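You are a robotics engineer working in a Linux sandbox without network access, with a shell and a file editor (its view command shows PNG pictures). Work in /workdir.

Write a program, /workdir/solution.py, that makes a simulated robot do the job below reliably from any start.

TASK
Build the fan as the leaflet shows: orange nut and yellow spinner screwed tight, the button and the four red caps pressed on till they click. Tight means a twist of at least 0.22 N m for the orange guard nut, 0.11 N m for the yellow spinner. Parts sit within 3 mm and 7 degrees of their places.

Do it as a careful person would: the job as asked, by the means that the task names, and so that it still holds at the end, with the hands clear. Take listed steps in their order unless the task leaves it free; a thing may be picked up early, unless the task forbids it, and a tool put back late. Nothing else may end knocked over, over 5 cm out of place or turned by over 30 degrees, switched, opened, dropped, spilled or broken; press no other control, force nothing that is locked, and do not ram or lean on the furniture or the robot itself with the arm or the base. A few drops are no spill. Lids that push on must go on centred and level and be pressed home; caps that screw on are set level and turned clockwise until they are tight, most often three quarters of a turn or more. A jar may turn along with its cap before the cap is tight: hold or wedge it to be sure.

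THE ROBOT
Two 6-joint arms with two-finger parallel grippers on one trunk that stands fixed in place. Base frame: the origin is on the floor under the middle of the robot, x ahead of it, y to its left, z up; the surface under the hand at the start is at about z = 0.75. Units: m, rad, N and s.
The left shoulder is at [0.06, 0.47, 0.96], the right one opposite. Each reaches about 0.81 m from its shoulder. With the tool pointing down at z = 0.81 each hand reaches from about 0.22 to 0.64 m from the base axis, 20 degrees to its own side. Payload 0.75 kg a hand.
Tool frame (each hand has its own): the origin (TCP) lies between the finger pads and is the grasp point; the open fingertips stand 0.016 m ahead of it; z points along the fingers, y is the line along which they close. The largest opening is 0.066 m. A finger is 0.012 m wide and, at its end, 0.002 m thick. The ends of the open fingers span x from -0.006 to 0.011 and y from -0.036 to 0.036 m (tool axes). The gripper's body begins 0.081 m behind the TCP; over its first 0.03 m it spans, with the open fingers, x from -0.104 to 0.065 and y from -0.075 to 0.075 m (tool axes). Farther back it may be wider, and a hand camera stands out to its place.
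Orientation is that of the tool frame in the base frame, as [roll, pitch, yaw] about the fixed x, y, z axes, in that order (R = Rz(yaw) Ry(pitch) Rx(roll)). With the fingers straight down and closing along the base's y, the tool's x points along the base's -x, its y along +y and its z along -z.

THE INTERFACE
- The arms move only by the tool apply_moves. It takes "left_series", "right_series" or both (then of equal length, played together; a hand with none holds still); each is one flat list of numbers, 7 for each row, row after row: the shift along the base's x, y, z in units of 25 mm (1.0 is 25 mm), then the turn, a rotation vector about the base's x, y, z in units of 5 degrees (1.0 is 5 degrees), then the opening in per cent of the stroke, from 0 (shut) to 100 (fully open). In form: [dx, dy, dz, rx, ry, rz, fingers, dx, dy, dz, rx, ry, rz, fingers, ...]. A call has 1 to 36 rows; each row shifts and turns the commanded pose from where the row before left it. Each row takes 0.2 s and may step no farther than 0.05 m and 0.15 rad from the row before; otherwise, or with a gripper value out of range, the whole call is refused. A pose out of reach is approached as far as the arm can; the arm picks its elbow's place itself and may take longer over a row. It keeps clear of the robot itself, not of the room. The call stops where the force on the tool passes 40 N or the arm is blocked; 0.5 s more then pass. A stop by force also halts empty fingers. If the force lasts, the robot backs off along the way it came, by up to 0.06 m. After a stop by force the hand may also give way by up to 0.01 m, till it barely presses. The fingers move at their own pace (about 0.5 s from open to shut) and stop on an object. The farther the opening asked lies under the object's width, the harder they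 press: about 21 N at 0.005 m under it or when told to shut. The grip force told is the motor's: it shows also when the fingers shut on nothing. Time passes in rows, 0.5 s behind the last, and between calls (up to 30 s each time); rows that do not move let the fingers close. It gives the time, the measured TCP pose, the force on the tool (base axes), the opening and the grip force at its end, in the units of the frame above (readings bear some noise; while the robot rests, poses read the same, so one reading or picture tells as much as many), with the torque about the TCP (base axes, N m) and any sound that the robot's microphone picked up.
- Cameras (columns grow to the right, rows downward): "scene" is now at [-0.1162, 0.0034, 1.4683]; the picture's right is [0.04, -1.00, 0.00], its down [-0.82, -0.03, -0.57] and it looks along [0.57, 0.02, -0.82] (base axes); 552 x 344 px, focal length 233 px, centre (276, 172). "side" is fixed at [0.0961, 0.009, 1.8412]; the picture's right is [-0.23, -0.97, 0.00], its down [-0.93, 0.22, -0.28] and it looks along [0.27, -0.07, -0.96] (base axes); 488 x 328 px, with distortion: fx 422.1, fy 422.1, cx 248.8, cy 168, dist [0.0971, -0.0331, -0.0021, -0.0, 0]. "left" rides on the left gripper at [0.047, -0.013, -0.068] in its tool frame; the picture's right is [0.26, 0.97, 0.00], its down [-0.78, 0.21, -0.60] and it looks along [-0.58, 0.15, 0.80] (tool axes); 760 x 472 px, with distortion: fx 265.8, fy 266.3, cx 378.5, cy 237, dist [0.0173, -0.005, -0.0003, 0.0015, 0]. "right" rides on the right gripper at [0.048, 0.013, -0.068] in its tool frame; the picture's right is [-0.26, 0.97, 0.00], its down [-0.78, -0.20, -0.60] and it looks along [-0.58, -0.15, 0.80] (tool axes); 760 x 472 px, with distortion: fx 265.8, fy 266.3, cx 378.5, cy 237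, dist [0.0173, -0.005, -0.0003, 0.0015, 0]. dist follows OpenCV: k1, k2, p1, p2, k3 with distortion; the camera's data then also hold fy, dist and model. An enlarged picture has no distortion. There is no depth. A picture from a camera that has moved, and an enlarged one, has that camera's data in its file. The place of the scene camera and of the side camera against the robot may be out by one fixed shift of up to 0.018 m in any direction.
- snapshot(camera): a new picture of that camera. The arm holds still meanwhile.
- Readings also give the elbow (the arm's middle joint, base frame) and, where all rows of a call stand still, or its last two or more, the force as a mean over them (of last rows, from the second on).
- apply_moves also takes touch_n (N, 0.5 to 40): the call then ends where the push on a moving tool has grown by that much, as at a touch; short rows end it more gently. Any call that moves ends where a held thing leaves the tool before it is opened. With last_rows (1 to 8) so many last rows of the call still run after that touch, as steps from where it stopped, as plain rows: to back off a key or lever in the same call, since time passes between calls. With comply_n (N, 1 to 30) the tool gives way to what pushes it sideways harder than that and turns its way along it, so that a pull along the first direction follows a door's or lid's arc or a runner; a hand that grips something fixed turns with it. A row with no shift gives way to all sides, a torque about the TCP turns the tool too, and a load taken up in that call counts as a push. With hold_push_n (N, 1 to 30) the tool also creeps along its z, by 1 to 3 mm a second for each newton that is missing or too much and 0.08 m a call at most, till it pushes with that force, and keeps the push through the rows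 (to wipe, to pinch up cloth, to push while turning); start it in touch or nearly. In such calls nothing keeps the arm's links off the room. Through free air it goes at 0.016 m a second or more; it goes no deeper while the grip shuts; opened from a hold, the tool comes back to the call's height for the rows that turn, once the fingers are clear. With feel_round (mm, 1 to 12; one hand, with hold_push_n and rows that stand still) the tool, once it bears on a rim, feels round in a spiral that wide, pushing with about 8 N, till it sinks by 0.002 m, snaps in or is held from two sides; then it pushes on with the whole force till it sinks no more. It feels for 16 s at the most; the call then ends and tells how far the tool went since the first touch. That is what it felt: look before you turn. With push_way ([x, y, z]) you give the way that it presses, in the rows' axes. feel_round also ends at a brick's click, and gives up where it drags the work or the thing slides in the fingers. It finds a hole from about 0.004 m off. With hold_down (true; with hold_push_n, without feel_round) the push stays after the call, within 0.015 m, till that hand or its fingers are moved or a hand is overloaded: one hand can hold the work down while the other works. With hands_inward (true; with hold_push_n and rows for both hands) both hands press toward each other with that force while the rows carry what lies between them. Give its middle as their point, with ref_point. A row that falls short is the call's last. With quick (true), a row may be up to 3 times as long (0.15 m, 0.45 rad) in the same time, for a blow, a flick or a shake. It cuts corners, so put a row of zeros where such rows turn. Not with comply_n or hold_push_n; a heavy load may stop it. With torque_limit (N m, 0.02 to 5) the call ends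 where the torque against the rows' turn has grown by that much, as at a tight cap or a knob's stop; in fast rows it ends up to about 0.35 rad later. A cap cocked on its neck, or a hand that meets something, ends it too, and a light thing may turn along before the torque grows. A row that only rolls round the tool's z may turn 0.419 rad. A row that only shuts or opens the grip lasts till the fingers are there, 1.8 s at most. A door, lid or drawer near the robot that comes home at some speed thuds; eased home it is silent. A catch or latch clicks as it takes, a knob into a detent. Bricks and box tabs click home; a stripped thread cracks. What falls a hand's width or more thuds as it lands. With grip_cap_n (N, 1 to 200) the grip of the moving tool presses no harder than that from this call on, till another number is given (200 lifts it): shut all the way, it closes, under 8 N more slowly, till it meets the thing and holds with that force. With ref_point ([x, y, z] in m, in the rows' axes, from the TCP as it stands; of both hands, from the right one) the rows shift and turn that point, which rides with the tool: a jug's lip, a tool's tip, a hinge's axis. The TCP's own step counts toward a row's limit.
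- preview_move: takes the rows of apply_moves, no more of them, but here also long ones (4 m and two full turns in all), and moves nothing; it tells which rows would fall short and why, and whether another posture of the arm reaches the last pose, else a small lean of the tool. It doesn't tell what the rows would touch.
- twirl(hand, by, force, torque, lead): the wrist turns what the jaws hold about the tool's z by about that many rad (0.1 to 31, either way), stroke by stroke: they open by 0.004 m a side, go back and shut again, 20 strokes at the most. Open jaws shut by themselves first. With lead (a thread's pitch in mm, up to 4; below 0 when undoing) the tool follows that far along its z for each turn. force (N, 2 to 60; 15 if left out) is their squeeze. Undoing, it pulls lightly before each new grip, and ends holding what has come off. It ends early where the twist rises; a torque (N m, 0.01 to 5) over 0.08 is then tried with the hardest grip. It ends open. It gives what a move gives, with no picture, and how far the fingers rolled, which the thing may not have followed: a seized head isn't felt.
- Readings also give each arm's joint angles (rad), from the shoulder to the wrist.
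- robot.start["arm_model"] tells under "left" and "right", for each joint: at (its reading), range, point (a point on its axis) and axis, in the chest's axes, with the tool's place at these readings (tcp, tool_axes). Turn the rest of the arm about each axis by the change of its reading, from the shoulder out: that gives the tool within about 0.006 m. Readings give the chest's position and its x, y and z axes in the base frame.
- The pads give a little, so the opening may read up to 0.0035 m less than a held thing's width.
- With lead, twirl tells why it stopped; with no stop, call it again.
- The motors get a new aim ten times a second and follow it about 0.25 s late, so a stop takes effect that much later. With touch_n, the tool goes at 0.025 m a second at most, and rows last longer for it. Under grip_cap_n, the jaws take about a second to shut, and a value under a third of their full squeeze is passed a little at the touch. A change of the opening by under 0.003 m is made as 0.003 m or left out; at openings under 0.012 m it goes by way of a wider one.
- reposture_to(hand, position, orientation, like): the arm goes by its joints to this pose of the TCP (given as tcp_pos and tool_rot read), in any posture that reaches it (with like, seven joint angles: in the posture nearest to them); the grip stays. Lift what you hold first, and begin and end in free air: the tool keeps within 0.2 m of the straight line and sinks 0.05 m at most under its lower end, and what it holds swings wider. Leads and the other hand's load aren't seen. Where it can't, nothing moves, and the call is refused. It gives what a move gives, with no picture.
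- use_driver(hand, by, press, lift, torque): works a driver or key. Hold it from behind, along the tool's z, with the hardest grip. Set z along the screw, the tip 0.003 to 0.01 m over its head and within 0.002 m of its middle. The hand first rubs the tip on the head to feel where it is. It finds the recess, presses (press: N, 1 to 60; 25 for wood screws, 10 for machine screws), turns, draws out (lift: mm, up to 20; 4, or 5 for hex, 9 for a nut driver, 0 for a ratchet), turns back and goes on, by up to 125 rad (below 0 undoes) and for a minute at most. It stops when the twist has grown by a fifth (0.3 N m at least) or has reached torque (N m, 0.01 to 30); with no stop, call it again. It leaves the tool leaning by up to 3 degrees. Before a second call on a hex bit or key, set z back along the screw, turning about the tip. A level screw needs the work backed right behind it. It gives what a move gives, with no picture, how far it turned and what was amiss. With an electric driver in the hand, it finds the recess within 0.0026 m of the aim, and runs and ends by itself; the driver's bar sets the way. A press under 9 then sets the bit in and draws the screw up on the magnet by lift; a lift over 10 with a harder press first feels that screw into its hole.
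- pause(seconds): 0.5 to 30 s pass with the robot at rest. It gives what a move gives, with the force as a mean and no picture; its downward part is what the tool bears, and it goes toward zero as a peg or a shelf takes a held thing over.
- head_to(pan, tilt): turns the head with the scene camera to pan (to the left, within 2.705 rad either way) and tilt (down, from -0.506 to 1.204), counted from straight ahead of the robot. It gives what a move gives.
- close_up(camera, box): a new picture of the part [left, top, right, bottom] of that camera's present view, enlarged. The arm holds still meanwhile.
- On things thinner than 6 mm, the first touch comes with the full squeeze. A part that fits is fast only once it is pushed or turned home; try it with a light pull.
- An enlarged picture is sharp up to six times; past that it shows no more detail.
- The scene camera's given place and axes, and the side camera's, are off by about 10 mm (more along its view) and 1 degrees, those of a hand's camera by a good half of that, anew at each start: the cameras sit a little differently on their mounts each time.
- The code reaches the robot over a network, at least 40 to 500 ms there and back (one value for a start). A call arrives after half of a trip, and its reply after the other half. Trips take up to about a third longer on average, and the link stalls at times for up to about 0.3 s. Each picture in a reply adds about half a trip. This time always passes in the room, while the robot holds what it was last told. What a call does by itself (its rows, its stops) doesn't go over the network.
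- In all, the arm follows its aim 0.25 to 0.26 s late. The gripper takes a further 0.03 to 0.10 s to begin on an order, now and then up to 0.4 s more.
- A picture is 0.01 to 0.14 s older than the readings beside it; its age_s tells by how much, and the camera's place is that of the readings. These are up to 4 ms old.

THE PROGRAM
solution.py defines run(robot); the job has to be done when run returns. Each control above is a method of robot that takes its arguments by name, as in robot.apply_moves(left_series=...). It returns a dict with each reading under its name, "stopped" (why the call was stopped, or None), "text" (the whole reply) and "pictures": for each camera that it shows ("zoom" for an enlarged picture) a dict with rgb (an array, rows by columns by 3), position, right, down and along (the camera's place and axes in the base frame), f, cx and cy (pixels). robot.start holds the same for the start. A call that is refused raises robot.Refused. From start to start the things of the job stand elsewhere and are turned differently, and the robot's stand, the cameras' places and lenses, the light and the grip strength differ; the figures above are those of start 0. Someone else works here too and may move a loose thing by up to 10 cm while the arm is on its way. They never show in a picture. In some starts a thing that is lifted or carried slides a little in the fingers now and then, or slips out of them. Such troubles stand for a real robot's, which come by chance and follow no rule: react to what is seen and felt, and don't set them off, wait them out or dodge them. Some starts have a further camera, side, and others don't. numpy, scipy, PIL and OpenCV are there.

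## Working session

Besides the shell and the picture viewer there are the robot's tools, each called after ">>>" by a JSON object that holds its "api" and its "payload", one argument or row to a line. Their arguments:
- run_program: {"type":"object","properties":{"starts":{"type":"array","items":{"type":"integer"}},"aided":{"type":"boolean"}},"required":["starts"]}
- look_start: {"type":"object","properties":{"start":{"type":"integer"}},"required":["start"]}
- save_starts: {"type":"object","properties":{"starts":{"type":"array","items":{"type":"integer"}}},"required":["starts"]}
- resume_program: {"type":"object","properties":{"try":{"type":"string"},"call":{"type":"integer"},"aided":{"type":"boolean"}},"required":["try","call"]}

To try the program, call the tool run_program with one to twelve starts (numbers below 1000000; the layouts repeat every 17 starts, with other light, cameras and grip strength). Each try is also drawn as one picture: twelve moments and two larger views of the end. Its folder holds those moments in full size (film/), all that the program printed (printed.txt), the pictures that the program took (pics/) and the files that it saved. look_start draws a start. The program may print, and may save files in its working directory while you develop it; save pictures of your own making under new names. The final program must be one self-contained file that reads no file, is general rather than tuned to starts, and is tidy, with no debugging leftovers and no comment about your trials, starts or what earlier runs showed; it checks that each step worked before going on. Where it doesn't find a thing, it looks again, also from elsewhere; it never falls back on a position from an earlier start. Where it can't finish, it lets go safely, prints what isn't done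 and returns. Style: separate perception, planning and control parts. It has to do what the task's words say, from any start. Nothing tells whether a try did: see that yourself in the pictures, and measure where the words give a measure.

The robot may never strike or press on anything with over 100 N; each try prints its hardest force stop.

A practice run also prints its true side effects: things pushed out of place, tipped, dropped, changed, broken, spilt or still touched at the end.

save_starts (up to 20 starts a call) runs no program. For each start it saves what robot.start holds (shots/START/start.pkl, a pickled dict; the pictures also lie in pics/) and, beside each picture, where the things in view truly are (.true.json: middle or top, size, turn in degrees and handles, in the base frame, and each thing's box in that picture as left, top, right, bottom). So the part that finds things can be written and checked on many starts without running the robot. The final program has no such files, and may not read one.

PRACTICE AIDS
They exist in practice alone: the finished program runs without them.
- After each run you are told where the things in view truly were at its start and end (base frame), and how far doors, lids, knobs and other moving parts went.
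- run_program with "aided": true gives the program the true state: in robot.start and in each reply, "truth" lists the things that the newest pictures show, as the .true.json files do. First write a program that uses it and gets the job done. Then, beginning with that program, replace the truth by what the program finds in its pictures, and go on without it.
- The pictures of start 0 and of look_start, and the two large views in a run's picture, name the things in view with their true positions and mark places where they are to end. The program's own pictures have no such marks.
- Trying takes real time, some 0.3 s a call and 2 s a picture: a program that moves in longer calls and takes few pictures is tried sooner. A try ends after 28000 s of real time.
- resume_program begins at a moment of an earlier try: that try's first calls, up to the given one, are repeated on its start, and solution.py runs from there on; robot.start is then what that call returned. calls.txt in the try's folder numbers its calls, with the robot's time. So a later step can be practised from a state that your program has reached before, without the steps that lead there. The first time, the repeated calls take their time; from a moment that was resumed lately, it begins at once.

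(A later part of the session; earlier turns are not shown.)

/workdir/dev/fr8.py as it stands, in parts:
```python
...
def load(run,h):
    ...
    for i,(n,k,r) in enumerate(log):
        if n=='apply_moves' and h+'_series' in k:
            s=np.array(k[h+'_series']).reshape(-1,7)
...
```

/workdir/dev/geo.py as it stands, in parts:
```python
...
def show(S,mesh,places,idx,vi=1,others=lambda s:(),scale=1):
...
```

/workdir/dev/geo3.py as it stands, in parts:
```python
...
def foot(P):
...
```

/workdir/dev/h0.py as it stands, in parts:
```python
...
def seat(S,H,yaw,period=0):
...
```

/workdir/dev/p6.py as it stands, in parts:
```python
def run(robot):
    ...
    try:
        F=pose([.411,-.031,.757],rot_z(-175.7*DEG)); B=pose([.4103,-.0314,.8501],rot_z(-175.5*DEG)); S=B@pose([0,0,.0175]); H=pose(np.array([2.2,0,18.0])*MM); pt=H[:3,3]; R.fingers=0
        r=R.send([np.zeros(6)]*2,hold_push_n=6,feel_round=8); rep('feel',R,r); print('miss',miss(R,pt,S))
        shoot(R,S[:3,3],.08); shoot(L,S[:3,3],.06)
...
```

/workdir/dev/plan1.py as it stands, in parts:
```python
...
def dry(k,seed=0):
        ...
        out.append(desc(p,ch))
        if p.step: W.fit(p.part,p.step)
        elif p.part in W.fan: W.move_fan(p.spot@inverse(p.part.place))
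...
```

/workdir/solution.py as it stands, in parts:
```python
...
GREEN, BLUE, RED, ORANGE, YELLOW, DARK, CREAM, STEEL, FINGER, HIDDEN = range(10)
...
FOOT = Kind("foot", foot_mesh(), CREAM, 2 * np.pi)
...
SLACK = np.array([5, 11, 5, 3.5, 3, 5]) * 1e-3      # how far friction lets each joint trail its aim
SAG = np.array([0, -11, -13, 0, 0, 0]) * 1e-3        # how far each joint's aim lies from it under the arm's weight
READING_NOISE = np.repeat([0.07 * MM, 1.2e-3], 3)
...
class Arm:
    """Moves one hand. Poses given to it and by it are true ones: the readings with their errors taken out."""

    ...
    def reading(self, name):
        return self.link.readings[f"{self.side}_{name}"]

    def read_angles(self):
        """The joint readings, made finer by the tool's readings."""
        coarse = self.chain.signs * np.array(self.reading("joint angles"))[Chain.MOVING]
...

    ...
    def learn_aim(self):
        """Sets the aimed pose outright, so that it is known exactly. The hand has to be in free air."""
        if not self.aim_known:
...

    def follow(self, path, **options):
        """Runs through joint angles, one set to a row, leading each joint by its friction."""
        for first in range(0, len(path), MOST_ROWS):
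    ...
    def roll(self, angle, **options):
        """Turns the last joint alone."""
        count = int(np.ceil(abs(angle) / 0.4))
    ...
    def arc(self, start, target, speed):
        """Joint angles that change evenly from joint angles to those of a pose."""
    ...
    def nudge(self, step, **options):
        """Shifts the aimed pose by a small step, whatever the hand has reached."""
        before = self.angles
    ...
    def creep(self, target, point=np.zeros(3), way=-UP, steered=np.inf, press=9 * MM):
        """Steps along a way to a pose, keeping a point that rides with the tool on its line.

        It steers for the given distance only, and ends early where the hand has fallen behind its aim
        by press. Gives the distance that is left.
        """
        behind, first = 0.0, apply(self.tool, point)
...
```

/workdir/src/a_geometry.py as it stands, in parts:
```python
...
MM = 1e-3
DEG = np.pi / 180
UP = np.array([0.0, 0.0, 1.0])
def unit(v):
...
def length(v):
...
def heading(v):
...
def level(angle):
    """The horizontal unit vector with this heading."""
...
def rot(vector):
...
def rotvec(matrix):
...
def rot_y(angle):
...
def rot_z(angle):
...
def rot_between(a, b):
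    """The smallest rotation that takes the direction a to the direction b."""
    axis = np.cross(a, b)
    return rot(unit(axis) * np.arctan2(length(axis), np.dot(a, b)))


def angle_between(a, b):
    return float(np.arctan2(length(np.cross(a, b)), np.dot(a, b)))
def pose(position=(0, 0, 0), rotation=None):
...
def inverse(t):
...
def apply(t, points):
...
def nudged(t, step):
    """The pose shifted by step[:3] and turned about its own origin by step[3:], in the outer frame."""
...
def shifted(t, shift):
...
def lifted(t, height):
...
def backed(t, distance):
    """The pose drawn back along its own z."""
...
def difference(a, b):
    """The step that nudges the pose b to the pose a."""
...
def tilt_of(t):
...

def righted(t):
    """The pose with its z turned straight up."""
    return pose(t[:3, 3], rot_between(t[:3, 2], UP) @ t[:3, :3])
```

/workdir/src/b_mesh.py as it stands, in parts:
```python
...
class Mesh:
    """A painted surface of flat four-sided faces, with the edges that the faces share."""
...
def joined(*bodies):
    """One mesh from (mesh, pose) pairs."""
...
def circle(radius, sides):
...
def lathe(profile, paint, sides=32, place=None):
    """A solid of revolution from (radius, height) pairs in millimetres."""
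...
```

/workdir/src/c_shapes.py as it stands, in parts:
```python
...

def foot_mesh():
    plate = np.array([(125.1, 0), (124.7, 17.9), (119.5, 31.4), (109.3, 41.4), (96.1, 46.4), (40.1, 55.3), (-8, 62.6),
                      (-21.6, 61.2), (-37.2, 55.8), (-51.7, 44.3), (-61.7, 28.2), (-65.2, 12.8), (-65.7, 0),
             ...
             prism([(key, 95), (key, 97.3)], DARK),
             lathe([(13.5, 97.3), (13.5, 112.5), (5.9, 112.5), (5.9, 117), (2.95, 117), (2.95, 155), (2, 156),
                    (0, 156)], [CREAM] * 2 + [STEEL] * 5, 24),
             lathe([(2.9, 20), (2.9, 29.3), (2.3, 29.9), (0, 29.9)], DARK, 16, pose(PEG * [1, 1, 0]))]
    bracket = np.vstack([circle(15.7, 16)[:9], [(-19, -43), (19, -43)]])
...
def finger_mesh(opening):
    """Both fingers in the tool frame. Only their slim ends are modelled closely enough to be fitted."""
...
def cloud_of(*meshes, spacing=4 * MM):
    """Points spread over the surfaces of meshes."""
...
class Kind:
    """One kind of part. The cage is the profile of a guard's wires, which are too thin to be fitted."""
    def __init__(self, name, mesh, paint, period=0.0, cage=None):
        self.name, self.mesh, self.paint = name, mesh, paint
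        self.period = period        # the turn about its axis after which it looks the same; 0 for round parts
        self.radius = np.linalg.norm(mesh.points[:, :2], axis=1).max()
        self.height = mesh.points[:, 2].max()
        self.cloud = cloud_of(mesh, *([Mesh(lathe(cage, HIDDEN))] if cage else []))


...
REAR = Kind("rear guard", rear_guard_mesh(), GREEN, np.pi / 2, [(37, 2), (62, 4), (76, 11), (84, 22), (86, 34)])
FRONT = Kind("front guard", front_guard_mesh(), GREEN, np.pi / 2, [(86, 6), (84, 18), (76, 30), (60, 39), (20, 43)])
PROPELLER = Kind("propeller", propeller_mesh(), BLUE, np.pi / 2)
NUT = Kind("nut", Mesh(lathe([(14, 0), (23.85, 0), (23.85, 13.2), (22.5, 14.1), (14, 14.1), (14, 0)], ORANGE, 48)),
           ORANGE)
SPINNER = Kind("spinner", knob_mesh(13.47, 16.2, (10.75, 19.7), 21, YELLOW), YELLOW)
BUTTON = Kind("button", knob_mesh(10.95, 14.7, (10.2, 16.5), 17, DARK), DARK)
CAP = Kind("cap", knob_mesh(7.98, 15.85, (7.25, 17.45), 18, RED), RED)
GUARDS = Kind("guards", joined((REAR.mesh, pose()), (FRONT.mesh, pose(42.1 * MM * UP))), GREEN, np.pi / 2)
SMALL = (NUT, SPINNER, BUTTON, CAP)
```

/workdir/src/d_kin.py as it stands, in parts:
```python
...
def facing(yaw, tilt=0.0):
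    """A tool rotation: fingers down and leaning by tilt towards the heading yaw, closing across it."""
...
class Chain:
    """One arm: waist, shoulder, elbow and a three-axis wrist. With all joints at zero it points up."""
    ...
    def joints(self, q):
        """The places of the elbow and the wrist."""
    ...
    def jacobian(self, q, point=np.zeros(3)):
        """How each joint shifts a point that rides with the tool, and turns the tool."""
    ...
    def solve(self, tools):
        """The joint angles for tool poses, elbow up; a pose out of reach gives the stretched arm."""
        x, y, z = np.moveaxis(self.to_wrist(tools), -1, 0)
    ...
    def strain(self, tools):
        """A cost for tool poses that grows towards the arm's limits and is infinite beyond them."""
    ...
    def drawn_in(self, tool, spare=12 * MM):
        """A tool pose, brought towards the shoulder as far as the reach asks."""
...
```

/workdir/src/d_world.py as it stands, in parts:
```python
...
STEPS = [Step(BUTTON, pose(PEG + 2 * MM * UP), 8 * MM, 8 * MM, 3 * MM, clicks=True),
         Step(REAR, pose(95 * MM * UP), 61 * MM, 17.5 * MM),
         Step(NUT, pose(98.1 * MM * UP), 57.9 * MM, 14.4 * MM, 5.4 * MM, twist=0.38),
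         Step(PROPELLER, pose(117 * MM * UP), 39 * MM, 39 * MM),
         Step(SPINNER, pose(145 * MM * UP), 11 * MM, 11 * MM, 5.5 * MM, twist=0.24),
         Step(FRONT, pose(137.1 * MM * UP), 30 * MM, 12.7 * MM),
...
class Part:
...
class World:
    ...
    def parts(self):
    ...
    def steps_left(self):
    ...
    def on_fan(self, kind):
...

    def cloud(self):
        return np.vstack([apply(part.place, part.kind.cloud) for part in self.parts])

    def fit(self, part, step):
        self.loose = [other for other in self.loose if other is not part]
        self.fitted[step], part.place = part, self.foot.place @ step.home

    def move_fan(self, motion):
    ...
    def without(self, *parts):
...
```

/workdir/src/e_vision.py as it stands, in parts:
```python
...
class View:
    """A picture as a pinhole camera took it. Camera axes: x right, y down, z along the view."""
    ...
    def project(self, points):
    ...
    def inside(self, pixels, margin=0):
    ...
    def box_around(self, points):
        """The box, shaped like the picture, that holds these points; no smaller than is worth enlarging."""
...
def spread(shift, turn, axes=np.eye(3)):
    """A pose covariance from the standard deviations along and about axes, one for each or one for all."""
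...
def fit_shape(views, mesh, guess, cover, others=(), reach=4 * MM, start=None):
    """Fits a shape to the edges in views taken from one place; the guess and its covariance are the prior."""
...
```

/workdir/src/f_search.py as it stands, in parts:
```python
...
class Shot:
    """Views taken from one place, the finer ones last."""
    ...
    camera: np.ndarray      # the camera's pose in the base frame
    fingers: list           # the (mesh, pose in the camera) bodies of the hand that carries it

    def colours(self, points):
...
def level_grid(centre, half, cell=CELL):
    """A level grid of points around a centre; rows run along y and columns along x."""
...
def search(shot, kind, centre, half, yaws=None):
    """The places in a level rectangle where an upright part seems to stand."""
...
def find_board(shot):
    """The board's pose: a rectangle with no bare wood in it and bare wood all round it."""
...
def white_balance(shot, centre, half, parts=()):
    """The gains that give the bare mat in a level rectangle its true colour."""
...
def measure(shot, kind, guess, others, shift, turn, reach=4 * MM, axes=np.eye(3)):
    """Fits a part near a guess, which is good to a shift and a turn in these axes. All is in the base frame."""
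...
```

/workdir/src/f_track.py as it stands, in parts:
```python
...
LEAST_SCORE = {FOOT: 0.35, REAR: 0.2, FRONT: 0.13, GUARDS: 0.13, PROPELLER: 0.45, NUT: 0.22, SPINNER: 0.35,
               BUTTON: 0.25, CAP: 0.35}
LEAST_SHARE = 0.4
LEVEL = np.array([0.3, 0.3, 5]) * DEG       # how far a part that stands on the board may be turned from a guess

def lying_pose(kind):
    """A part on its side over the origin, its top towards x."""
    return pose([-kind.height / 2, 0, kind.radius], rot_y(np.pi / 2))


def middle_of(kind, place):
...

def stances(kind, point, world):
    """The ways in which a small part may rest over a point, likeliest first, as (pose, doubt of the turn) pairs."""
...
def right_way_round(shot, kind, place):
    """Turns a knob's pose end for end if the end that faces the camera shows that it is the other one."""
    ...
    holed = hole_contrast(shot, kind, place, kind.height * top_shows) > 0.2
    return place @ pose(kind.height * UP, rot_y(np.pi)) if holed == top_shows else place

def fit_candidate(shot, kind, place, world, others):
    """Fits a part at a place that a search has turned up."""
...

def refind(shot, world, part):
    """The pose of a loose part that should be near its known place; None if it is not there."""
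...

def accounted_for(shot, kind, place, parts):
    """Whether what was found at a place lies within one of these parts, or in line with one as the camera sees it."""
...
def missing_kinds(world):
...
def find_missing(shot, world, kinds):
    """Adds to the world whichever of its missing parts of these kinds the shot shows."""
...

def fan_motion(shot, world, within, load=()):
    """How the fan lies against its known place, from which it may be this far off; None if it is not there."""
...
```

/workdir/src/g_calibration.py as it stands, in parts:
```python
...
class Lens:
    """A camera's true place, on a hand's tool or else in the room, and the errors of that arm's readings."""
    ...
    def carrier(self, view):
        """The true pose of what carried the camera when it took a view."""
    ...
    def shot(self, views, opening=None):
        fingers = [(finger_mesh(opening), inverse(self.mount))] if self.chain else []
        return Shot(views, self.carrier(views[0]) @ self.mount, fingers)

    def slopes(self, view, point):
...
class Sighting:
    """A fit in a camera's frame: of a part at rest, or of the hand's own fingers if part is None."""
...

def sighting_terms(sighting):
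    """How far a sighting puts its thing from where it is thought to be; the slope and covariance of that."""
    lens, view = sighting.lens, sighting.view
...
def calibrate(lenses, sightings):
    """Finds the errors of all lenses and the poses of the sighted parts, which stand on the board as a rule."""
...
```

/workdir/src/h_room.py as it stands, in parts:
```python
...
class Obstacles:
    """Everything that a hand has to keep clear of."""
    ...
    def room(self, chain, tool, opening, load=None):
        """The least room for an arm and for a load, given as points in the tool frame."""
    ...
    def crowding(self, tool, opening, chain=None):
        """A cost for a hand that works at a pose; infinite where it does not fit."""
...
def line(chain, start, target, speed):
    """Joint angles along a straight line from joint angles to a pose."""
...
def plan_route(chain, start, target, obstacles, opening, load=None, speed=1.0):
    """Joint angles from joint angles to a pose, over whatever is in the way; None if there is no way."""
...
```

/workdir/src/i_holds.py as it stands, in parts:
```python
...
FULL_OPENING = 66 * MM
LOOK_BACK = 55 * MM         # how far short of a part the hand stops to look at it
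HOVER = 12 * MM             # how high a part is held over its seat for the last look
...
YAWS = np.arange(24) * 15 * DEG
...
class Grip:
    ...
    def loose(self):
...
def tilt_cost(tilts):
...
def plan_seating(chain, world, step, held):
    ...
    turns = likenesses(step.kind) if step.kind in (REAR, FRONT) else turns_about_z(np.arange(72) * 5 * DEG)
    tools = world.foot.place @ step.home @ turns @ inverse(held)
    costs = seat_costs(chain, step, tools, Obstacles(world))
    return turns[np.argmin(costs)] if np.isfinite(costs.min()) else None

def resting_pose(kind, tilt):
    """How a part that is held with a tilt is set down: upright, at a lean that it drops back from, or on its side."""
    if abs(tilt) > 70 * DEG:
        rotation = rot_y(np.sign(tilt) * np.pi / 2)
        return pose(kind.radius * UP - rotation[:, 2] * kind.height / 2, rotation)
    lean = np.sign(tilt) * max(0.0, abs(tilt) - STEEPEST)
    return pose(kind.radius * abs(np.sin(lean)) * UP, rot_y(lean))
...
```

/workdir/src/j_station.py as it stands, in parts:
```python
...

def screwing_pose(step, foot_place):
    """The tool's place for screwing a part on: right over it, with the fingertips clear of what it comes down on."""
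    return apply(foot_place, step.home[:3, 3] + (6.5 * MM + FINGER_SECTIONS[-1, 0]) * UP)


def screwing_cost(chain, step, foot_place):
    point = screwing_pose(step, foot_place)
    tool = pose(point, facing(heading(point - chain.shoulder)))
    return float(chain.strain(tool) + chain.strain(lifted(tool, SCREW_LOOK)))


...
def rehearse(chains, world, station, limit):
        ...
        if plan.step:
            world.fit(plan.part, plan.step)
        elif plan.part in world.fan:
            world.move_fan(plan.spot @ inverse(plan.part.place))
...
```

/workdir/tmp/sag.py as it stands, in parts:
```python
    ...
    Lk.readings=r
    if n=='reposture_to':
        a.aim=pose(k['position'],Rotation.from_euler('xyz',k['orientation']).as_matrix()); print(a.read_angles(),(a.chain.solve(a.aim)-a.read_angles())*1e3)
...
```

```bash
cd /workdir; cat tmp/a.txt tmp/b.txt | cut -c1-420
python - <<'E'
import re
p='src/c_shapes.py'; s=open(p).read()
s=s.replace('''def foot_mesh():
''','''def shaft_mesh():
    """The threaded boss and the shaft on top of the motor."""
    return Mesh(lathe([(13.5, 97.3), (13.5, 112.5), (5.9, 112.5), (5.9, 117), (2.95, 117), (2.95, 155), (2, 156),
                       (0, 156)], [CREAM] * 2 + [STEEL] * 5, 24))


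def foot_mesh():
''')
s=s.replace('''             lathe([(13.5, 97.3), (13.5, 112.5), (5.9, 112.5), (5.9, 117), (2.95, 117), (2.95, 155), (2, 156),
                    (0, 156)], [CREAM] * 2 + [STEEL] * 5, 24),
''','''             *shaft_mesh().lofts,
''')
s=s.replace('''        self.name, self.mesh, self.paint = name, mesh, paint
''','''        self.name, self.mesh, self.paint, self.cage = name, mesh, paint, cage
''')
s=s.replace('''        self.cloud = cloud_of(mesh, *([Mesh(lathe(cage, HIDDEN))] if cage else []))
''','''
    @functools.cached_property
    def cloud(self):
        return cloud_of(self.mesh, *([Mesh(lathe(self.cage, HIDDEN))] if self.cage else []))
''')
s=s.replace('''SMALL = (NUT, SPINNER, BUTTON, CAP)
''','''SMALL = (NUT, SPINNER, BUTTON, CAP)
ON_SHAFT = (NUT, PROPELLER, SPINNER)
''')
open(p,'w').write(s)

p='src/d_world.py'; s=open(p).read()
s=s.replace('''    def cloud(self):
''','''    def seat(self, step):
        """A step's home in the base frame. The rear guard has play, so what goes on its pins is reckoned from it."""
        if step.kind in (FRONT, CAP):
            return self.on_fan(REAR).place @ inverse(STEPS[1].home) @ step.home
        return self.foot.place @ step.home

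    def cloud(self):
''')
s=s.replace('''    def fit(self, part, step):
        self.loose = [other for other in self.loose if other is not part]
        self.fitted[step], part.place = part, self.foot.place @ step.home
''','''    def forget(self, part):
        self.loose = [other for other in self.loose if other is not part]

    def fit(self, part, step):
        self.forget(part)
        self.fitted[step] = part
''')
open(p,'w').write(s)
p='src/j_station.py'; s=open(p).read()
s=s.replace('''            world.fit(plan.part, plan.step)
''','''            plan.part.place = world.seat(plan.step)
            world.fit(plan.part, plan.step)
''')
open(p,'w').write(s)
p='dev/plan1.py'; s=open(p).read()
s=s.replace("if p.step: W.fit(p.part,p.step)","if p.step: p.part.place=W.seat(p.step); W.fit(p.part,p.step)")
open(p,'w').write(s)
p='src/a_geometry.py'; s=open(p).read()
s=s.replace("\n\n\n\ndef righted","\n\n\ndef righted")
open(p,'w').write(s)
E
python - <<'E'
exec(open('/workdir/dev/off.py').read())
for k in range(0,17):
    st=pickle.load(open(f'shots/{k}/start.pkl','rb'))
    print(k,st['left_tcp_pos'],st['right_tcp_pos'],st['head pan, tilt'],list(st['pictures']))
ch=Chain(st,'left'); print(ch.limits,ch.hand,ch.upper,ch.fore)
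for T in (pose([.27,.5,1.05],facing(0)),pose([.3,.5,1.03],facing(0,.2)),pose([.3,.5,1.03],facing(0,0))): print(ch.solve(T),ch.strain(T))
print(list(st))
E
```

```text
0 129s S(372,-65 d184 a36 L620 R511) butto:r t-8 c0.2 spinn:r t0 c0.3->(465,-210) cap:r t-90 c19.7->(525,-241)L foot:r t28 c1.5->(372,-65) rear :l t8 c0.1 nut:r t8 c0.0 prope:l t22 c0.7 spinn:r t0 c0.1 front:r t0 c0.7 cap:r t-8 c0.1 cap:r t-15 c0.7 cap:r t-15 c0.7 cap:r t58 c5.9->(505,-250) cap:r t0 c0.0
1 43s S(408,69 d147 a36 L531 R642) cap:l t58 c6.4->(595,320) foot:l t15 c0.3->(408,69) butto:l t-8 c0.1 nut:l t33 c2.9->(555,220) rear :l t0 c0.0 nut:l t0 c0.0 prope:l t0 c0.0 spinn:r t28 c1.1 front:r t28 c2.1 cap:l t0 c0.0 cap:r t-22 c1.3 cap:r t8 c0.1 cap:l t-38 c4.8->(415,280) cap:l t-15 c1.1
2 67s S(408,-66 d261 a-18 L639 R533) butto:l t-22 c1.1 cap:l t0 c0.4->(555,300) cap:r t0 c1.2->(375,-200) spinn:l t15 c1.9->(615,280) nut:l t33 c4.7->(395,520) foot:l t22 c0.8->(408,-66) rear :l t15 c0.5 nut:l t-22 c1.3 prope:l t28 c1.1 spinn:l t28 c1.0 front:r t8 c0.9 cap:r t-8 c0.1 cap:r t0 c0.2 cap:r t-15 c2.3 cap:l t8 c0.0
3 42s S(407,-43 d166 a-18 L619 R551) butto:l t-8 c0.1 spinn:r t0 c0.4->(414,-237) nut:r t33 c2.8->(594,-117) foot:l t22 c0.6->(407,-43) rear :l t8 c0.1 nut:r t22 c0.7 prope:l t22 c0.7 spinn:r t8 c0.2 front:r t8 c1.0 cap:r t0 c0.0 cap:r t0 c0.1 cap:r t-22 c2.8 cap:r t-15 c1.7
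4 43s S(358,4 d170 a0 L553 R560) cap:r t58 c6.4->(325,-250) spinn:l t0 c0.3->(505,230) foot:l t15 c0.3->(358,4) butto:l t22 c0.6 rear :l t0 c0.0 nut:r t-22 c2.1 prope:l t8 c0.2 spinn:l t8 c0.0 front:r t15 c1.1 cap:l t-8 c0.4 cap:r t-15 c1.3 cap:r t-8 c0.1 cap:r t-8 c0.9
5 47s S(458,-106 d183 a18 L700 R539) butto:r t22 c0.7 cap:r t0 c0.7->(425,-260) spinn:r t15 c1.7->(485,-300) front:r t8 c0.9->(645,-400) nut:r t38 c4.2->(605,-220) foot:l t38 c2.6->(458,-106) rear :l t33 c2.2 nut:r t15 c0.2 prope:l t38 c3.2 spinn:r t0 c0.1 front:r t8 c0.7 cap:r t0 c0.0 cap:r t-15 c0.9 cap:r t-22 c2.5 cap:r t-8 c0.3
6 46s S(358,-70 d131 a0 L617 R499) butto:r t-8 c0.1 spinn:r t0 c0.2->(385,-240) foot:r t15 c0.4->(358,-70) rear :l t8 c0.1 nut:r t0 c0.0 prope:l t22 c0.7 spinn:r t0 c0.0 front:r t0 c0.7 cap:r t0 c0.0 cap:r t-8 c0.2 cap:r t15 c1.0 cap:r t0 c0.4
8 37s S(458,-96 d166 a18 L692 R546) butto:r t22 c0.6 spinn:r t0 c0.3->(485,-270) nut:r t22 c1.6->(625,-210) foot:l t38 c3.2->(458,-96) rear :l t28 c1.9 nut:r t15 c0.2 prope:l t38 c2.8 spinn:r t8 c0.1 front:r t8 c1.0 cap:r t0 c0.0 cap:r t-15 c1.2 cap:r t-22 c2.9 cap:r t-28 c1.5
9 49s S(358,-100 d141 a0 L644 R475) butto:r t-8 c0.1 spinn:r t0 c0.2->(445,-260) foot:r t15 c0.4->(358,-100) rear :l t-15 c0.6 nut:r t15 c0.2 prope:l t28 c1.2 spinn:r t0 c0.0 front:r t0 c0.7 cap:r t-8 c0.1 cap:r t-8 c0.1 cap:r t8 c0.5 cap:r t-8 c0.2
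10 53s S(408,-41 d198 a36 L618 R552) butto:l t-8 c0.1 cap:r t0 c0.3->(455,-230) spinn:r t0 c0.8->(395,-230) nut:r t33 c4.2->(475,-150) foot:l t22 c0.6->(408,-41) rear :l t8 c0.1 nut:r t-22 c0.9 prope:l t22 c0.7 spinn:r t-8 c0.2 front:r t15 c0.8 cap:r t0 c0.0 cap:r t15 c1.9 cap:r t-22 c3.0 cap:r t-15 c1.3
11 49s S(358,-81 d182 a0 L626 R490) cap:r t0 c0.3->(465,-250) spinn:r t-8 c0.4->(385,-310) foot:r t28 c1.5->(358,-81) butto:r t-15 c0.6 rear :l t8 c0.3 nut:r t0 c0.0 prope:l t22 c0.9 spinn:r t-8 c0.1 front:r t0 c0.7 cap:r t0 c0.1 cap:r t-8 c0.1 cap:r t-8 c0.3 cap:r t-8 c2.8
12 48s S(358,54 d235 a-18 L511 R603) butto:l t-8 c0.2 cap:l t0 c0.3->(505,300) spinn:l t8 c0.6->(565,320) foot:l t15 c0.3->(358,54) rear :l t0 c0.0 nut:r t-22 c2.5 prope:l t0 c0.1 spinn:l t0 c0.0 front:r t22 c1.5 cap:r t0 c0.0 cap:r t-8 c0.2 cap:l t0 c0.1 cap:r t-8 c2.9->(325,-140) cap:l t33 c2.6
13 60s S(358,115 d135 a-18 L464 R656) butto:l t-8 c0.2 spinn:l t-8 c0.3->(525,300) nut:l t28 c2.7->(345,520) foot:l t0 c0.0->(358,115) rear :l t0 c0.0 nut:l t-8 c0.1 prope:l t-8 c0.0 spinn:l t0 c0.0 front:r t33 c2.6 cap:r t15 c0.3 cap:r t-22 c0.9 cap:r t-8 c0.7->(325,-80) cap:l t15 c0.4 cap:r t-22 c1.2->(325,-80) cap:l t15 c0.2
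14 50s S(358,4 d166 a18 L553 R560) butto:l t22 c0.8 spinn:r t0 c0.2->(405,-170) foot:l t8 c0.1->(358,4) rear :l t0 c0.0 nut:r t22 c0.6 prope:l t8 c0.1 spinn:r t8 c0.1 front:r t15 c1.0 cap:r t8 c0.0 cap:r t-15 c1.2 cap:r t-28 c6.5->(545,-10) cap:l t33 c3.1 cap:r t-8 c0.7
15 45s S(387,-46 d145 a18 L611 R536) butto:r t15 c0.5 spinn:r t-8 c0.5->(325,-240) foot:l t15 c0.4->(387,-46) rear :l t0 c0.1 nut:r t-22 c2.2 prope:l t22 c0.7 spinn:r t0 c0.1 front:r t8 c0.9 cap:r t0 c0.1 cap:r t-8 c0.6 cap:l t-8 c0.9 cap:r t-8 c0.4
16 45s S(387,-96 d145 a0 L653 R497) butto:l t15 c0.2 spinn:r t-8 c0.3->(365,-350) foot:r t22 c1.0->(387,-96) rear :l t22 c0.7 nut:r t22 c1.1 prope:l t28 c1.4 spinn:r t-8 c0.1 front:r t0 c0.7 cap:r t0 c0.1 cap:r t-8 c0.1 cap:r t-15 c3.8 cap:l t-15 c1.0
0 [0.3522, 0.0059, 0.9919] [0.3392, -0.2444, 1.0722] [0.037, 0.962] ['scene', 'right', 'left', 'side']
1 [0.3246, 0.1402, 0.995] [0.276, -0.0866, 1.0752] [0.26, 0.745] ['scene', 'right', 'left', 'side']
2 [0.2671, 0.113, 1.0821] [0.3236, -0.141, 0.9943] [0.185, 0.899] ['scene', 'right', 'left', 'side']
3 [0.3235, 0.1425, 0.9939] [0.2668, -0.1114, 1.0658] [-0.147, 0.703] ['scene', 'right', 'left', 'side']
4 [0.2713, 0.1019, 1.0781] [0.3785, -0.174, 0.9943] [0.199, 0.792] ['scene', 'right', 'left', 'side']
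5 [0.3324, 0.1215, 0.9941] [0.3019, -0.1839, 1.0947] [0.093, 0.955] ['scene', 'right', 'left', 'side']
6 [0.3518, 0.0261, 0.9914] [0.3289, -0.2585, 1.103] [-0.024, 0.77] ['scene', 'right', 'left', 'side']
7 [0.3396, 0.0973, 0.994] [0.3164, -0.1582, 1.0427] [0.215, 0.777] ['scene', 'right', 'left', 'side']
8 [0.2868, 0.0381, 1.0553] [0.4145, -0.2846, 1.0508] [0.073, 0.918] ['scene', 'right', 'left', 'side']
9 [0.3496, 0.0472, 0.9924] [0.3218, -0.2677, 1.1152] [-0.091, 0.805] ['scene', 'right', 'left', 'side']
10 [0.3194, 0.1509, 1.0197] [0.3299, -0.1253, 1.0412] [0.0, 0.963] ['scene', 'right', 'left', 'side']
11 [0.2843, 0.055, 1.0755] [0.3446, -0.2366, 1.0642] [0.068, 0.922] ['scene', 'right', 'left', 'side']
12 [0.3438, 0.2373, 1.0249] [0.283, -0.057, 1.0749] [-0.021, 0.826] ['scene', 'right', 'left', 'side']
13 [0.3141, 0.1633, 1.0436] [0.2769, -0.0806, 1.0583] [0.12, 1.016] ['scene', 'right', 'left', 'side']
14 [0.2737, 0.0937, 1.0682] [0.2679, -0.1084, 1.0579] [0.113, 0.979] ['scene', 'right', 'left', 'side']
15 [0.3501, 0.0432, 0.9919] [0.3014, -0.1849, 1.0781] [0.122, 0.895] ['scene', 'right', 'left', 'side']
16 [0.3503, 0.0411, 0.9923] [0.2896, -0.2038, 1.1181] [-0.11, 0.744] ['scene', 'right', 'left', 'side']
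[[-3.054  3.054]
 [-1.815  1.222]
 [ 0.035  3.107]
 [-3.054  3.054]
 [-1.833  2.199]
 [-3.054  3.054]] 0.19975968061648475 0.30590830325442286 0.2999532296875631
[ 0.141 -0.487  2.069  0.     1.56   0.141] 0.0005995128599080117
[ 0.148 -0.516  2.169 -0.031  1.291  0.154] 0.0010336330038999027
[ 0.124 -0.381  2.055  0.     1.468  0.124] 0.00046048888522804007
['stopped', 'text', 'time_s', 'left_tcp_pos', 'left_tool_rot', 'left_ft_force', 'left_torque', 'left_opening', 'left_finger_force', 'left_joint angles', 'left_elbow', 'right_tcp_pos', 'right_tool_rot', 'right_ft_force', 'right_torque', 'right_opening', 'right_finger_force', 'right_joint angles', 'right_elbow', 'chest position', 'chest axes', 'head pan, tilt', 'pictures', 'arm_model']
```

```bash
cd /workdir
python - <<'E'
p='src/f_search.py'; s=open(p).read()
s=s.replace('''    fingers: list           # the (mesh, pose in the camera) bodies of the hand that carries it
''','''    tool: np.ndarray        # the pose of the hand that carries the camera
    fingers: list           # that hand's (mesh, pose in the camera) bodies
''')
open(p,'w').write(s)
p='src/g_calibration.py'; s=open(p).read()
s=s.replace('''        return Shot(views, self.carrier(views[0]) @ self.mount, fingers)
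''','''        carrier = self.carrier(views[0])
        return Shot(views, carrier @ self.mount, carrier, fingers)
''')
s=s.replace('''def sighting_terms(sighting):
''','''def sight_fingers(lens, view, opening, first):
    """A sighting of the fingers, which a first look has to seek in a wider range; None if they do not show well."""
    mesh, guess = finger_mesh(opening), inverse(lens.mount)
    offsets = level_grid(np.zeros(3), [8.5 * MM * first] * 2, 8 * MM).reshape(-1, 3)
    fits = [fit_shape([view], mesh, guess, spread(8 * MM, 1 * DEG), (), 6 * MM if first else 3 * MM, shifted(guess, offset))
            for offset in offsets]
    best = max(fits, key=lambda fit: fit.share)
    return Sighting(lens, view, best) if best.share > 0.8 else None


def sight_landmark(lens, shot, part, others, within):
    """A sighting of a large part that may be this far from its known place; None if it does not show well."""
    seen = apply(inverse(shot.camera), part.place[:3, 3])
    if seen[2] < 0.05 or not shot.views[0].inside(shot.views[0].project(seen), 20) or (lens.chain and length(seen) > 0.5):
        return None
    guess = part.place
    if within > 12 * MM:
        found = search(shot, part.kind, np.r_[guess[:2, 3], BOARD_TOP], (within, within),
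                       heading(guess[:3, 0]) + np.arange(-2, 3) * 0.08)
        if not found or found[0][0] < LEAST_SCORE[part.kind]:
            return None
        guess = found[0][1]
    fit = measure(shot, part.kind, guess, others, 20 * MM, 5 * DEG, min(within, 10 * MM))
    good = fit.share > LEAST_SHARE and fit.count > 50
    return Sighting(lens, shot.views[0], fit.moved(inverse(shot.camera)), part) if good else None


def sighting_terms(sighting):
''')
open(p,'w').write(s)

p='src/f_track.py'; s=open(p).read()
a=s.index('def fan_motion')
s=s[:a]+'''def as_one(parts, *bodies):
    """Parts and further (mesh, pose) bodies as one kind, in the frame of the first part."""
    frame = inverse(parts[0].place)
    meshes = [*((part.kind.mesh, part.place) for part in parts), *bodies]
    return Kind("group", joined(*((mesh, frame @ place) for mesh, place in meshes)), parts[0].kind.paint)


def track_fan(shot, world, within, load=()):
    """Brings the fan's pose up to date, which may be this far off. Tells whether the fan was found."""
    anchor = world.on_fan(REAR) or world.foot
    kind = GUARDS if world.on_fan(FRONT) else anchor.kind
    others = [part for part in (*world.parts, *load) if part is not anchor and (kind, part.kind) != (GUARDS, FRONT)]
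    guess = anchor.place
    if within > 5 * MM:
        turns = min(kind.period / 2, 12 * within)
        found = search(shot, kind, guess[:3, 3], (within, within), heading(guess[:3, 0]) + np.arange(-turns, turns, 0.06))
        if not found or found[0][0] < 0.5 * LEAST_SCORE[kind]:
            return False
        guess = found[0][1]
        moved = guess @ inverse(anchor.place)
        others = [Part(part.kind, moved @ part.place) if part in world.fan else part for part in others]
    shape = as_one([anchor, world.on_fan(FRONT)]) if kind is GUARDS else kind
    fit = measure(shot, shape, righted(guess), others, np.array([4, 4, 2]) * MM, LEVEL, 6 * MM if within > 5 * MM else 3 * MM)
    if fit.share > LEAST_SHARE:
        world.move_fan(fit.place @ inverse(anchor.place))
    return fit.share > LEAST_SHARE


def track_shaft(shot, world, load=()):
    """Refines the place of the shaft and of what is on it against the rear guard, which has play around them."""
    group = [part for part in world.fan[::-1] if part.kind in ON_SHAFT]
    lead = group[0] if group else world.foot
    shape = as_one(group, (shaft_mesh(), world.foot.place)) if group else Kind("shaft", shaft_mesh(), CREAM)
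    turn = np.array([0.02, 0.02, 3 if world.on_fan(PROPELLER) else 0.02]) * DEG
    fit = measure(shot, shape, lead.place, [world.on_fan(REAR), *load], np.array([0.7, 0.7, 0.2]) * MM, turn, 2 * MM)
    if fit.share > LEAST_SHARE:
        shift = (fit.place - lead.place)[:3, 3]
        for part in world.fan:
            if part.kind is not REAR:
                part.place = shifted(part.place, shift)


def seated_pose(shot, world, step, guess):
    """The pose of a part that has been let go over its seat; None if it does not show there."""
    others = [part for part in world.parts if part is not world.fitted.get(step)]
    play = 0.5 if step.kind in SMALL else 2
    fit = measure(shot, step.kind, guess, others, np.array([play, play, 4]) * MM, np.array([2, 2, 3]) * DEG, 4 * MM)
    return fit.place if fit.share > LEAST_SHARE else None


def held_pose(shot, kind, held, others):
    """A held part's pose in the tool frame; None if it does not show. It may have drooped or slid in the fingers."""
    shift, turn = np.array([3, 0.4, 3]) * MM, np.array([1, 5, 2]) * DEG
    if kind is REAR:
        shift, turn = np.array([5, 2, 8]) * MM, np.array([6, 6, 3]) * DEG
    best = None
    for scale in (1, 3):
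        fit = measure(shot, kind, shot.tool @ held, others, scale * shift, scale * turn, scale * 4 * MM, shot.tool[:3, :3])
        best = fit if best is None or fit.share > best.share + 0.03 else best
        if best.share > 0.85:
            break
    return inverse(shot.tool) @ best.place if best.share > LEAST_SHARE else None
'''
s=s.replace('''def lying_pose(kind):
    """A part on its side over the origin, its top towards x."""
    return pose([-kind.height / 2, 0, kind.radius], rot_y(np.pi / 2))
''','''def lying_pose(kind, way=1):
    """A part on its side over the origin, its top towards x or the other way."""
    return pose([-way * kind.height / 2, 0, kind.radius], rot_y(way * np.pi / 2))
''')
a=s.index('def refind'); b=s.index('def accounted_for')
s=s[:a]+'''def refit(shot, world, part):
    """The best fit for a loose part that should be near its known place; None if nothing like it shows there."""
    kind, others = part.kind, world.without(part).parts
    point = middle_of(kind, part.place)
    floor = np.r_[point[:2], world.floor(point)]
    yaws = heading(part.place[:3, 0]) + np.arange(-3, 4) * 4 * DEG if kind.period else None
    found = [place for score, place in search(shot, kind, floor, (0.025, 0.025), yaws) if score > LEAST_SCORE[kind]]
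    if kind in SMALL:
        found.sort(key=lambda place: length(place[:2, 3] - point[:2]))
    fits = [fit_candidate(shot, kind, place, world, others) for place in found[:1]]
    if not fits or fits[0].share < 0.9:
        fits.append(measure(shot, kind, part.place, others, 4 * MM, 5 * DEG, 6 * MM))
        fits[-1].share -= 0.05
    best = max(fits, key=lambda fit: fit.share)
    return best if best.share > LEAST_SHARE else None


def refind(shot, world, part):
    """The present pose of a loose part, turned like its known one where it looks the same; None if it is gone."""
    fit, kind = refit(shot, world, part), part.kind
    if fit is None or kind not in SMALL:
        return fit and fit.place
    place = fit.place if fit.place[:3, 2] @ part.place[:3, 2] > -0.7 else end_for_end(kind, fit.place)
    place = right_way_round(shot, kind, place)
    return pose(place[:3, 3], rot_between(part.place[:3, 2], place[:3, 2]) @ part.place[:3, :3])


'''+s[b:]
s=s.replace('''def stances(kind, point, world):''','''def end_for_end(kind, place):
    return place @ pose(kind.height * UP, rot_y(np.pi))


def stances(kind, point, world):''')
s=s.replace("return place @ pose(kind.height * UP, rot_y(np.pi)) if holed == top_shows else place","return end_for_end(kind, place) if holed == top_shows else place")
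open(p,'w').write(s)
p='src/i_holds.py'; s=open(p).read()
s=s.replace('''        rotation = rot_y(np.sign(tilt) * np.pi / 2)
        return pose(kind.radius * UP - rotation[:, 2] * kind.height / 2, rotation)
''','''        return lying_pose(kind, np.sign(tilt))
''')
open(p,'w').write(s)
p='src/a_geometry.py'; s=open(p).read()
s=s.replace('''    axis = np.cross(a, b)
    return rot(unit(axis) * np.arctan2(length(axis), np.dot(a, b)))
''','''    axis = np.cross(a, b)
    if length(axis) < 1e-9:
        axis = np.cross(a, [0.6, 0.8, 0])
    return rot(unit(axis) * angle_between(a, b))
''')
open(p,'w').write(s)
E
cat > src/k_arm.py <<'E'

# ======================================================================================
# Control: the arms
# ======================================================================================

SLACK = np.array([5, 11, 5, 3.5, 3, 5]) * 1e-3      # how far friction lets each joint trail its aim
SAG = np.array([0, -11, -13, 0, 0, 0]) * 1e-3       # how far each joint's aim lies from it under the arm's weight
READING_NOISE = np.repeat([0.07 * MM, 1.2e-3], 3)
JOINT_NOISE = 0.5e-3
ROW_UNITS = np.repeat([25 * MM, 5 * DEG], 3)
MOST_ROWS = 36
FULL_GRIP, SOFT_GRIP = 200, 5.5


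class Setback(Exception):
    """Something did not go as planned; the caller may look again and retry."""


class Link:
    """Passes calls to the robot, keeps its newest readings and counts the clicks that it hears."""

    def __init__(self, robot):
        self.robot, self.readings, self.clicks = robot, robot.start, 0

    def call(self, name, **arguments):
        try:
            reply = getattr(self.robot, name)(**arguments)
        except self.robot.Refused as refusal:
            raise Setback(f"{name} was refused: {refusal}") from None
        if "left_tcp_pos" in reply:
            self.readings = reply
        self.clicks += any(sound in str(reply.get("heard")) for sound in ("snap", "click"))
        return reply


class Arm:
    """Moves one hand. Poses given to it and by it are true ones: the readings with their errors taken out."""

    def __init__(self, link, side):
        self.link, self.side = link, side
        self.chain = Chain(link.readings, side)
        self.lens = Lens(inverse(self.read_tool()) @ View(link.readings["pictures"][side]).told, self.chain)
        self.fingers = self.opening
        self.lose_aim()

    def reading(self, name):
        return self.link.readings[f"{self.side}_{name}"]

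    def read_tool(self):
        return pose(self.reading("tcp_pos"), Rotation.from_euler("xyz", self.reading("tool_rot")).as_matrix())

    def read_angles(self):
        """The joint readings, made finer by the tool's readings."""
        coarse = self.chain.signs * np.array(self.reading("joint angles"))[Chain.MOVING]
        slope = self.chain.jacobian(coarse) / READING_NOISE[:, None]
        miss = difference(self.read_tool(), self.chain.forward(coarse)) / READING_NOISE
        return coarse + np.linalg.solve(slope.T @ slope + np.eye(6) / JOINT_NOISE ** 2, slope.T @ miss)

    @property
    def angles(self):
        return self.read_angles() + self.lens.errors[6:]

    @property
    def tool(self):
        return self.chain.forward(self.angles)

    @property
    def opening(self):
        return self.reading("opening")

    @property
    def twist(self):
        """The torque against a clockwise turn of the hand, with the wrist's friction in it."""
        return -float(self.read_tool()[:3, 2] @ self.reading("torque"))

    def lose_aim(self):
        """Falls back on an estimate of the aimed pose, which the robot has set by itself."""
        self.sag, self.lead = SAG, np.zeros(6)      # the lead is how far each aim is ahead to overcome friction
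        self.aim, self.aim_known = self.chain.forward(self.read_angles() + SAG), False

    def learn_aim(self):
        """Sets the aimed pose outright, so that it is known exactly. The hand has to be in free air."""
        if not self.aim_known:
            self.link.call("reposture_to", hand=self.side, position=self.aim[:3, 3].tolist(),
                           orientation=Rotation.from_matrix(self.aim[:3, :3]).as_euler("xyz").tolist(),
                           like=list(self.reading("joint angles")))
            self.aim_known = True

    def send(self, steps, **options):
        """Plays steps of the aimed pose, one to a row."""
        percent = float(np.clip(100 * self.fingers / FULL_OPENING, 0, 100))
        series = [float(x) for step in steps for x in (*(step / ROW_UNITS), percent)]
        reply = self.link.call("apply_moves", **{self.side + "_series": series}, **options)
        for step in steps:
            self.aim = nudged(self.aim, step)
        stopped = reply["stopped"] or ("out of reach" if "out of reach" in reply["text"] else None)
        if stopped or "hold_push_n" in options:
            self.lose_aim()
        if stopped:
            raise Setback(f"the {self.side} arm stopped: {stopped}")

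    def shift_aim(self, step):
        count = int(np.ceil(max(length(step[:3]) / 0.01, length(step[3:]) / 0.05, 1e-3)))
        self.send([step / count] * count)

    def follow(self, path):
        """Runs through joint angles, one set to a row, leading each joint by its friction."""
        for first in range(0, len(path), MOST_ROWS):
            previous, aims = self.angles, [self.chain.solve(self.aim)]
            self.sag = aims[0] - self.read_angles() - self.lead
            for angles in path[first:first + MOST_ROWS]:
                self.lead = np.clip(self.lead + 4 * (angles - previous), -SLACK, SLACK)
                aims.append(angles - self.lens.errors[6:] + self.sag + self.lead)
                previous = angles
            poses = [self.chain.forward(aim) for aim in aims]
            self.send([difference(b, a) for a, b in zip(poses, poses[1:])])

    def move(self, target, speed=0.5):
        self.follow(line(self.chain, self.angles, target, speed))

    def roll(self, angle):
        """Turns the last joint alone."""
        count = int(np.ceil(abs(angle) / 0.4))
        self.send([np.r_[0, 0, 0, self.aim[:3, 2] * angle / count]] * count)

    def nudge(self, step):
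        """Shifts the aimed pose by a small step, whatever the hand has reached."""
        before = self.angles
        asked = self.chain.solve(nudged(self.tool, step)) - before
        self.shift_aim(step)
        self.lead = np.clip(self.lead + asked - (self.angles - before), -SLACK, SLACK)

    def miss(self, target, point=np.zeros(3)):
        """How far a point that rides with the tool is from where a target pose would have it."""
        return apply(target, point) - apply(self.tool, point)

    def creep(self, target, point=np.zeros(3), way=-UP, steered=np.inf, press=9 * MM):
        """Steps along a way to a pose, keeping a point that rides with the tool on its line.

        It steers for the given distance only, and ends early at a click or where the hand has fallen
        behind its aim by press. Gives the distance that is left.
        """
        behind, first, clicks = 0.0, apply(self.tool, point), self.link.clicks
        while True:
            tool, miss = self.tool, self.miss(target, point)
            here, left = apply(tool, point), miss @ way
            if left < 0.8 * MM or behind > press or self.link.clicks > clicks:
                return left
            forward = np.clip(0.7 * left, 1.2 * MM, 4 * MM)
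            step = np.r_[forward * way, 0, 0, 0]
            if (here - first) @ way < steered:
                turn = difference(target, tool)[3:]
                turn = 0.5 * turn * (np.abs(turn) > np.array([0.5, 0.5, 0.15]) * DEG)
                step += np.r_[0.6 * (miss - left * way) - np.cross(turn, here - tool[:3, 3]), turn]
            self.nudge(step)
            behind = max(0.0, behind + forward - (apply(self.tool, point) - here) @ way)

    def ease(self):
        """Takes the push and the lead off the joints, so that the hand rests where it is."""
        self.lead = np.zeros(6)
        self.shift_aim(difference(self.chain.forward(self.read_angles() + self.sag), self.aim))

    def open_to(self, opening):
        self.fingers = opening
        self.send([np.zeros(6)] * 2)

    def shut(self, force=FULL_GRIP):
        self.fingers = 0.0
        self.send([np.zeros(6)] * 2, grip_cap_n=force)

    def holds(self, kind):
        return -5 * MM < self.opening - GRIPS[kind].width < 3 * MM and self.opening > 1 * MM
E
cat > src/l_crew.py <<'E'

# ======================================================================================
# Control: looking about
# ======================================================================================

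HEAD_TILT = 0.96
PARKED = {"left": pose([0.28, 0.5, 1.04], facing(0)), "right": pose([0.28, -0.5, 1.04], facing(0))}
# Views of a landmark: the hand's heading against the arm's, its lean, how far short it stops, and its height.
FOOT_VIEWS = [(0, 0, 0.12, 0.99), (1.3, 0, 0.12, 0.99), (-1.3, 0, 0.12, 0.99), (0, 0.5, 0.14, 0.98)]
GUARD_VIEWS = [(0, 0.4, 0.18, 0.92), (1.3, 0, 0.1, 0.92), (2.5, 0, 0.1, 0.92), (-1.3, 0, 0.1, 0.92),
               (-2.5, 0, 0.1, 0.92)]
SWEEP_VIEWS = [(0, 0.25, 0.14, 1.0), (1.2, 0.1, 0.1, 1.0), (-1.2, 0.1, 0.1, 1.0)]


def viewpoint(chain, point, turn, tilt, short, height):
    yaw = heading(point - chain.shoulder) + turn
    return chain.drawn_in(pose(np.r_[(point - short * level(yaw))[:2], height], facing(yaw, tilt)), 15 * MM)


def around(kind, place, margin=12 * MM):
    """Points that frame a part in a picture."""
    outline = circle(kind.radius + margin, 8)
    return apply(place, np.vstack([np.c_[outline, np.full(8, z)] for z in (-margin, kind.height + margin)]))


class Crew:
    """The arms and cameras, and what they have found out about the work place."""

    def __init__(self, robot):
        self.link = Link(robot)
        self.arms = {side: Arm(self.link, side) for side in PARKED}
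        self.chains = {side: arm.chain for side, arm in self.arms.items()}
        self.scene = self.world = None

    def shoot(self, camera, lens, subjects=(), opening=None):
        """A wide view, and an enlarged one of each set of points."""
        shot = lens.shot([View(self.link.call("snapshot", camera=camera)["pictures"][camera], lens.gains)], opening)
        for points in subjects:
            box = shot.views[0].box_around(apply(inverse(shot.camera), points))
            if box[2] - box[0] < 0.8 * shot.views[0].size[0]:
                shot.views.append(View(self.link.call("close_up", camera=camera, box=box)["pictures"]["zoom"], lens.gains))
        return shot

    def look(self, arm, *subjects):
        return self.shoot(arm.side, arm.lens, subjects, arm.opening)

    def overview(self, board):
        """The whole board as the head sees it, enlarged in three tiles."""
        tile = np.array(list(itertools.product((-0.2, 0.25), (-0.19, 0.19), (0, 0.06))))
        return self.shoot("scene", self.scene, [apply(board, tile + [0, y, 0]) for y in (0.33, -0.33, 0)])

    def travel(self, arm, target, opening=None, load=None):
        """Takes a hand through free air, while the other one keeps out of the way."""
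        for other in self.arms.values():
            if other is not arm and target is not PARKED[arm.side]:
                self.park(other)
        path = plan_route(arm.chain, arm.angles, target, Obstacles(self.world), max(arm.opening, opening or 0), load,
                          1.0 if load is None else 0.7)
        if path is None:
            raise Setback(f"the {arm.side} hand finds no free way")
        arm.fingers = arm.fingers if opening is None else opening
        arm.follow(path)
        arm.learn_aim()

    def park(self, arm):
        if length(arm.miss(PARKED[arm.side])) > 50 * MM:
            self.travel(arm, PARKED[arm.side])

    def try_viewpoint(self, arm, target):
        """Takes an open hand to a viewpoint, if that can be reached safely."""
        if not np.isfinite(arm.chain.strain(target)):
            return False
        if Obstacles(self.world).room(arm.chain, target, FULL_OPENING) < 20 * MM:
            return False
        self.travel(arm, target, FULL_OPENING)
        return True

    def begin(self):
        """Clears the head's view, finds the board and the large parts and learns the errors of cameras and joints."""
        for arm in self.arms.values():
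            arm.learn_aim()
            arm.fingers = FULL_OPENING
            arm.follow(arc(arm.chain, arm.angles, PARKED[arm.side], 1.0))
        for tilt in (HEAD_TILT, HEAD_TILT - 0.1, HEAD_TILT + 0.1):
            shot = self.first_look(tilt)
            if self.world:
                break
        else:
            raise Setback("the board or the fan's foot is nowhere to be seen")
        landmarks = self.world.parts
        sightings = [sight_landmark(self.scene, shot, part, self.world.without(part).loose, 6 * MM) for part in landmarks]
        for arm in self.arms.values():
            self.calibrate_arm(arm, sightings)

    def first_look(self, tilt):
        self.link.call("head_to", pan=0.0, tilt=tilt)
        wide = View(self.link.call("snapshot", camera="scene")["pictures"]["scene"])
        self.scene = Lens(wide.told)
        self.scene.gains = white_balance(self.scene.shot([wide]), WORK_PLACE, (0.08, 0.25))
        shot = self.shoot("scene", self.scene)
        board = find_board(shot)
        if board is not None:
            shot = self.overview(board)
            feet = search(shot, FOOT, board[:3, 3], BOARD_HALF)
            if feet and feet[0][0] > LEAST_SCORE[FOOT]:
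                self.world = World(board, Part(FOOT, feet[0][1]), [])
                find_missing(shot, self.world, (REAR, PROPELLER, FRONT))
        return shot

    def calibrate_arm(self, arm, sightings):
        """Looks at the large parts from several postures, and at the fingers."""
        world, lens = self.world, arm.lens
        lenses = [self.scene] + [other.lens for other in self.arms.values()]
        guard = min(world.loose or [world.foot],
                    key=lambda part: length(part.place[:3, 3] - arm.chain.shoulder) + (part.kind is PROPELLER))
        views = [(world.foot, view) for view in FOOT_VIEWS] + [(guard, view) for view in GUARD_VIEWS]
        fingers = marks = 0
        for landmark, view in views:
            if not self.try_viewpoint(arm, viewpoint(arm.chain, landmark.place[:3, 3], *view)):
                continue
            if not marks:
                lens.gains = lens.gains * white_balance(self.look(arm), world.board[:3, 3], BOARD_HALF - 0.04, world.parts)
            shot = self.look(arm)
            found = [sight_fingers(lens, shot.views[0], arm.opening, fingers < 2)]
            found += [sight_landmark(lens, shot, part, [other for other in world.parts if other is not part],
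                                     80 * MM if marks < 2 else 10 * MM if marks < 4 else 5 * MM) for part in world.parts]
            fingers, marks = fingers + bool(found[0]), marks + any(found[1:])
            sightings += found
            calibrate(lenses, [sighting for sighting in sightings if sighting])
        arm.open_to(30 * MM)
        tips = self.look(arm, apply(arm.tool, level_grid(np.zeros(3), (0.03, 0.03), 0.03).reshape(-1, 3)))
        sightings.append(sight_fingers(lens, tips.views[-1], arm.opening, False))
        calibrate(lenses, [sighting for sighting in sightings if sighting])
        if marks < 3 or not fingers:
            raise Setback(f"the {arm.side} hand's camera does not show the parts and the fingers well enough")

    def survey(self):
        """Finds the board, the fan and the loose parts afresh, from the head and then from the hands."""
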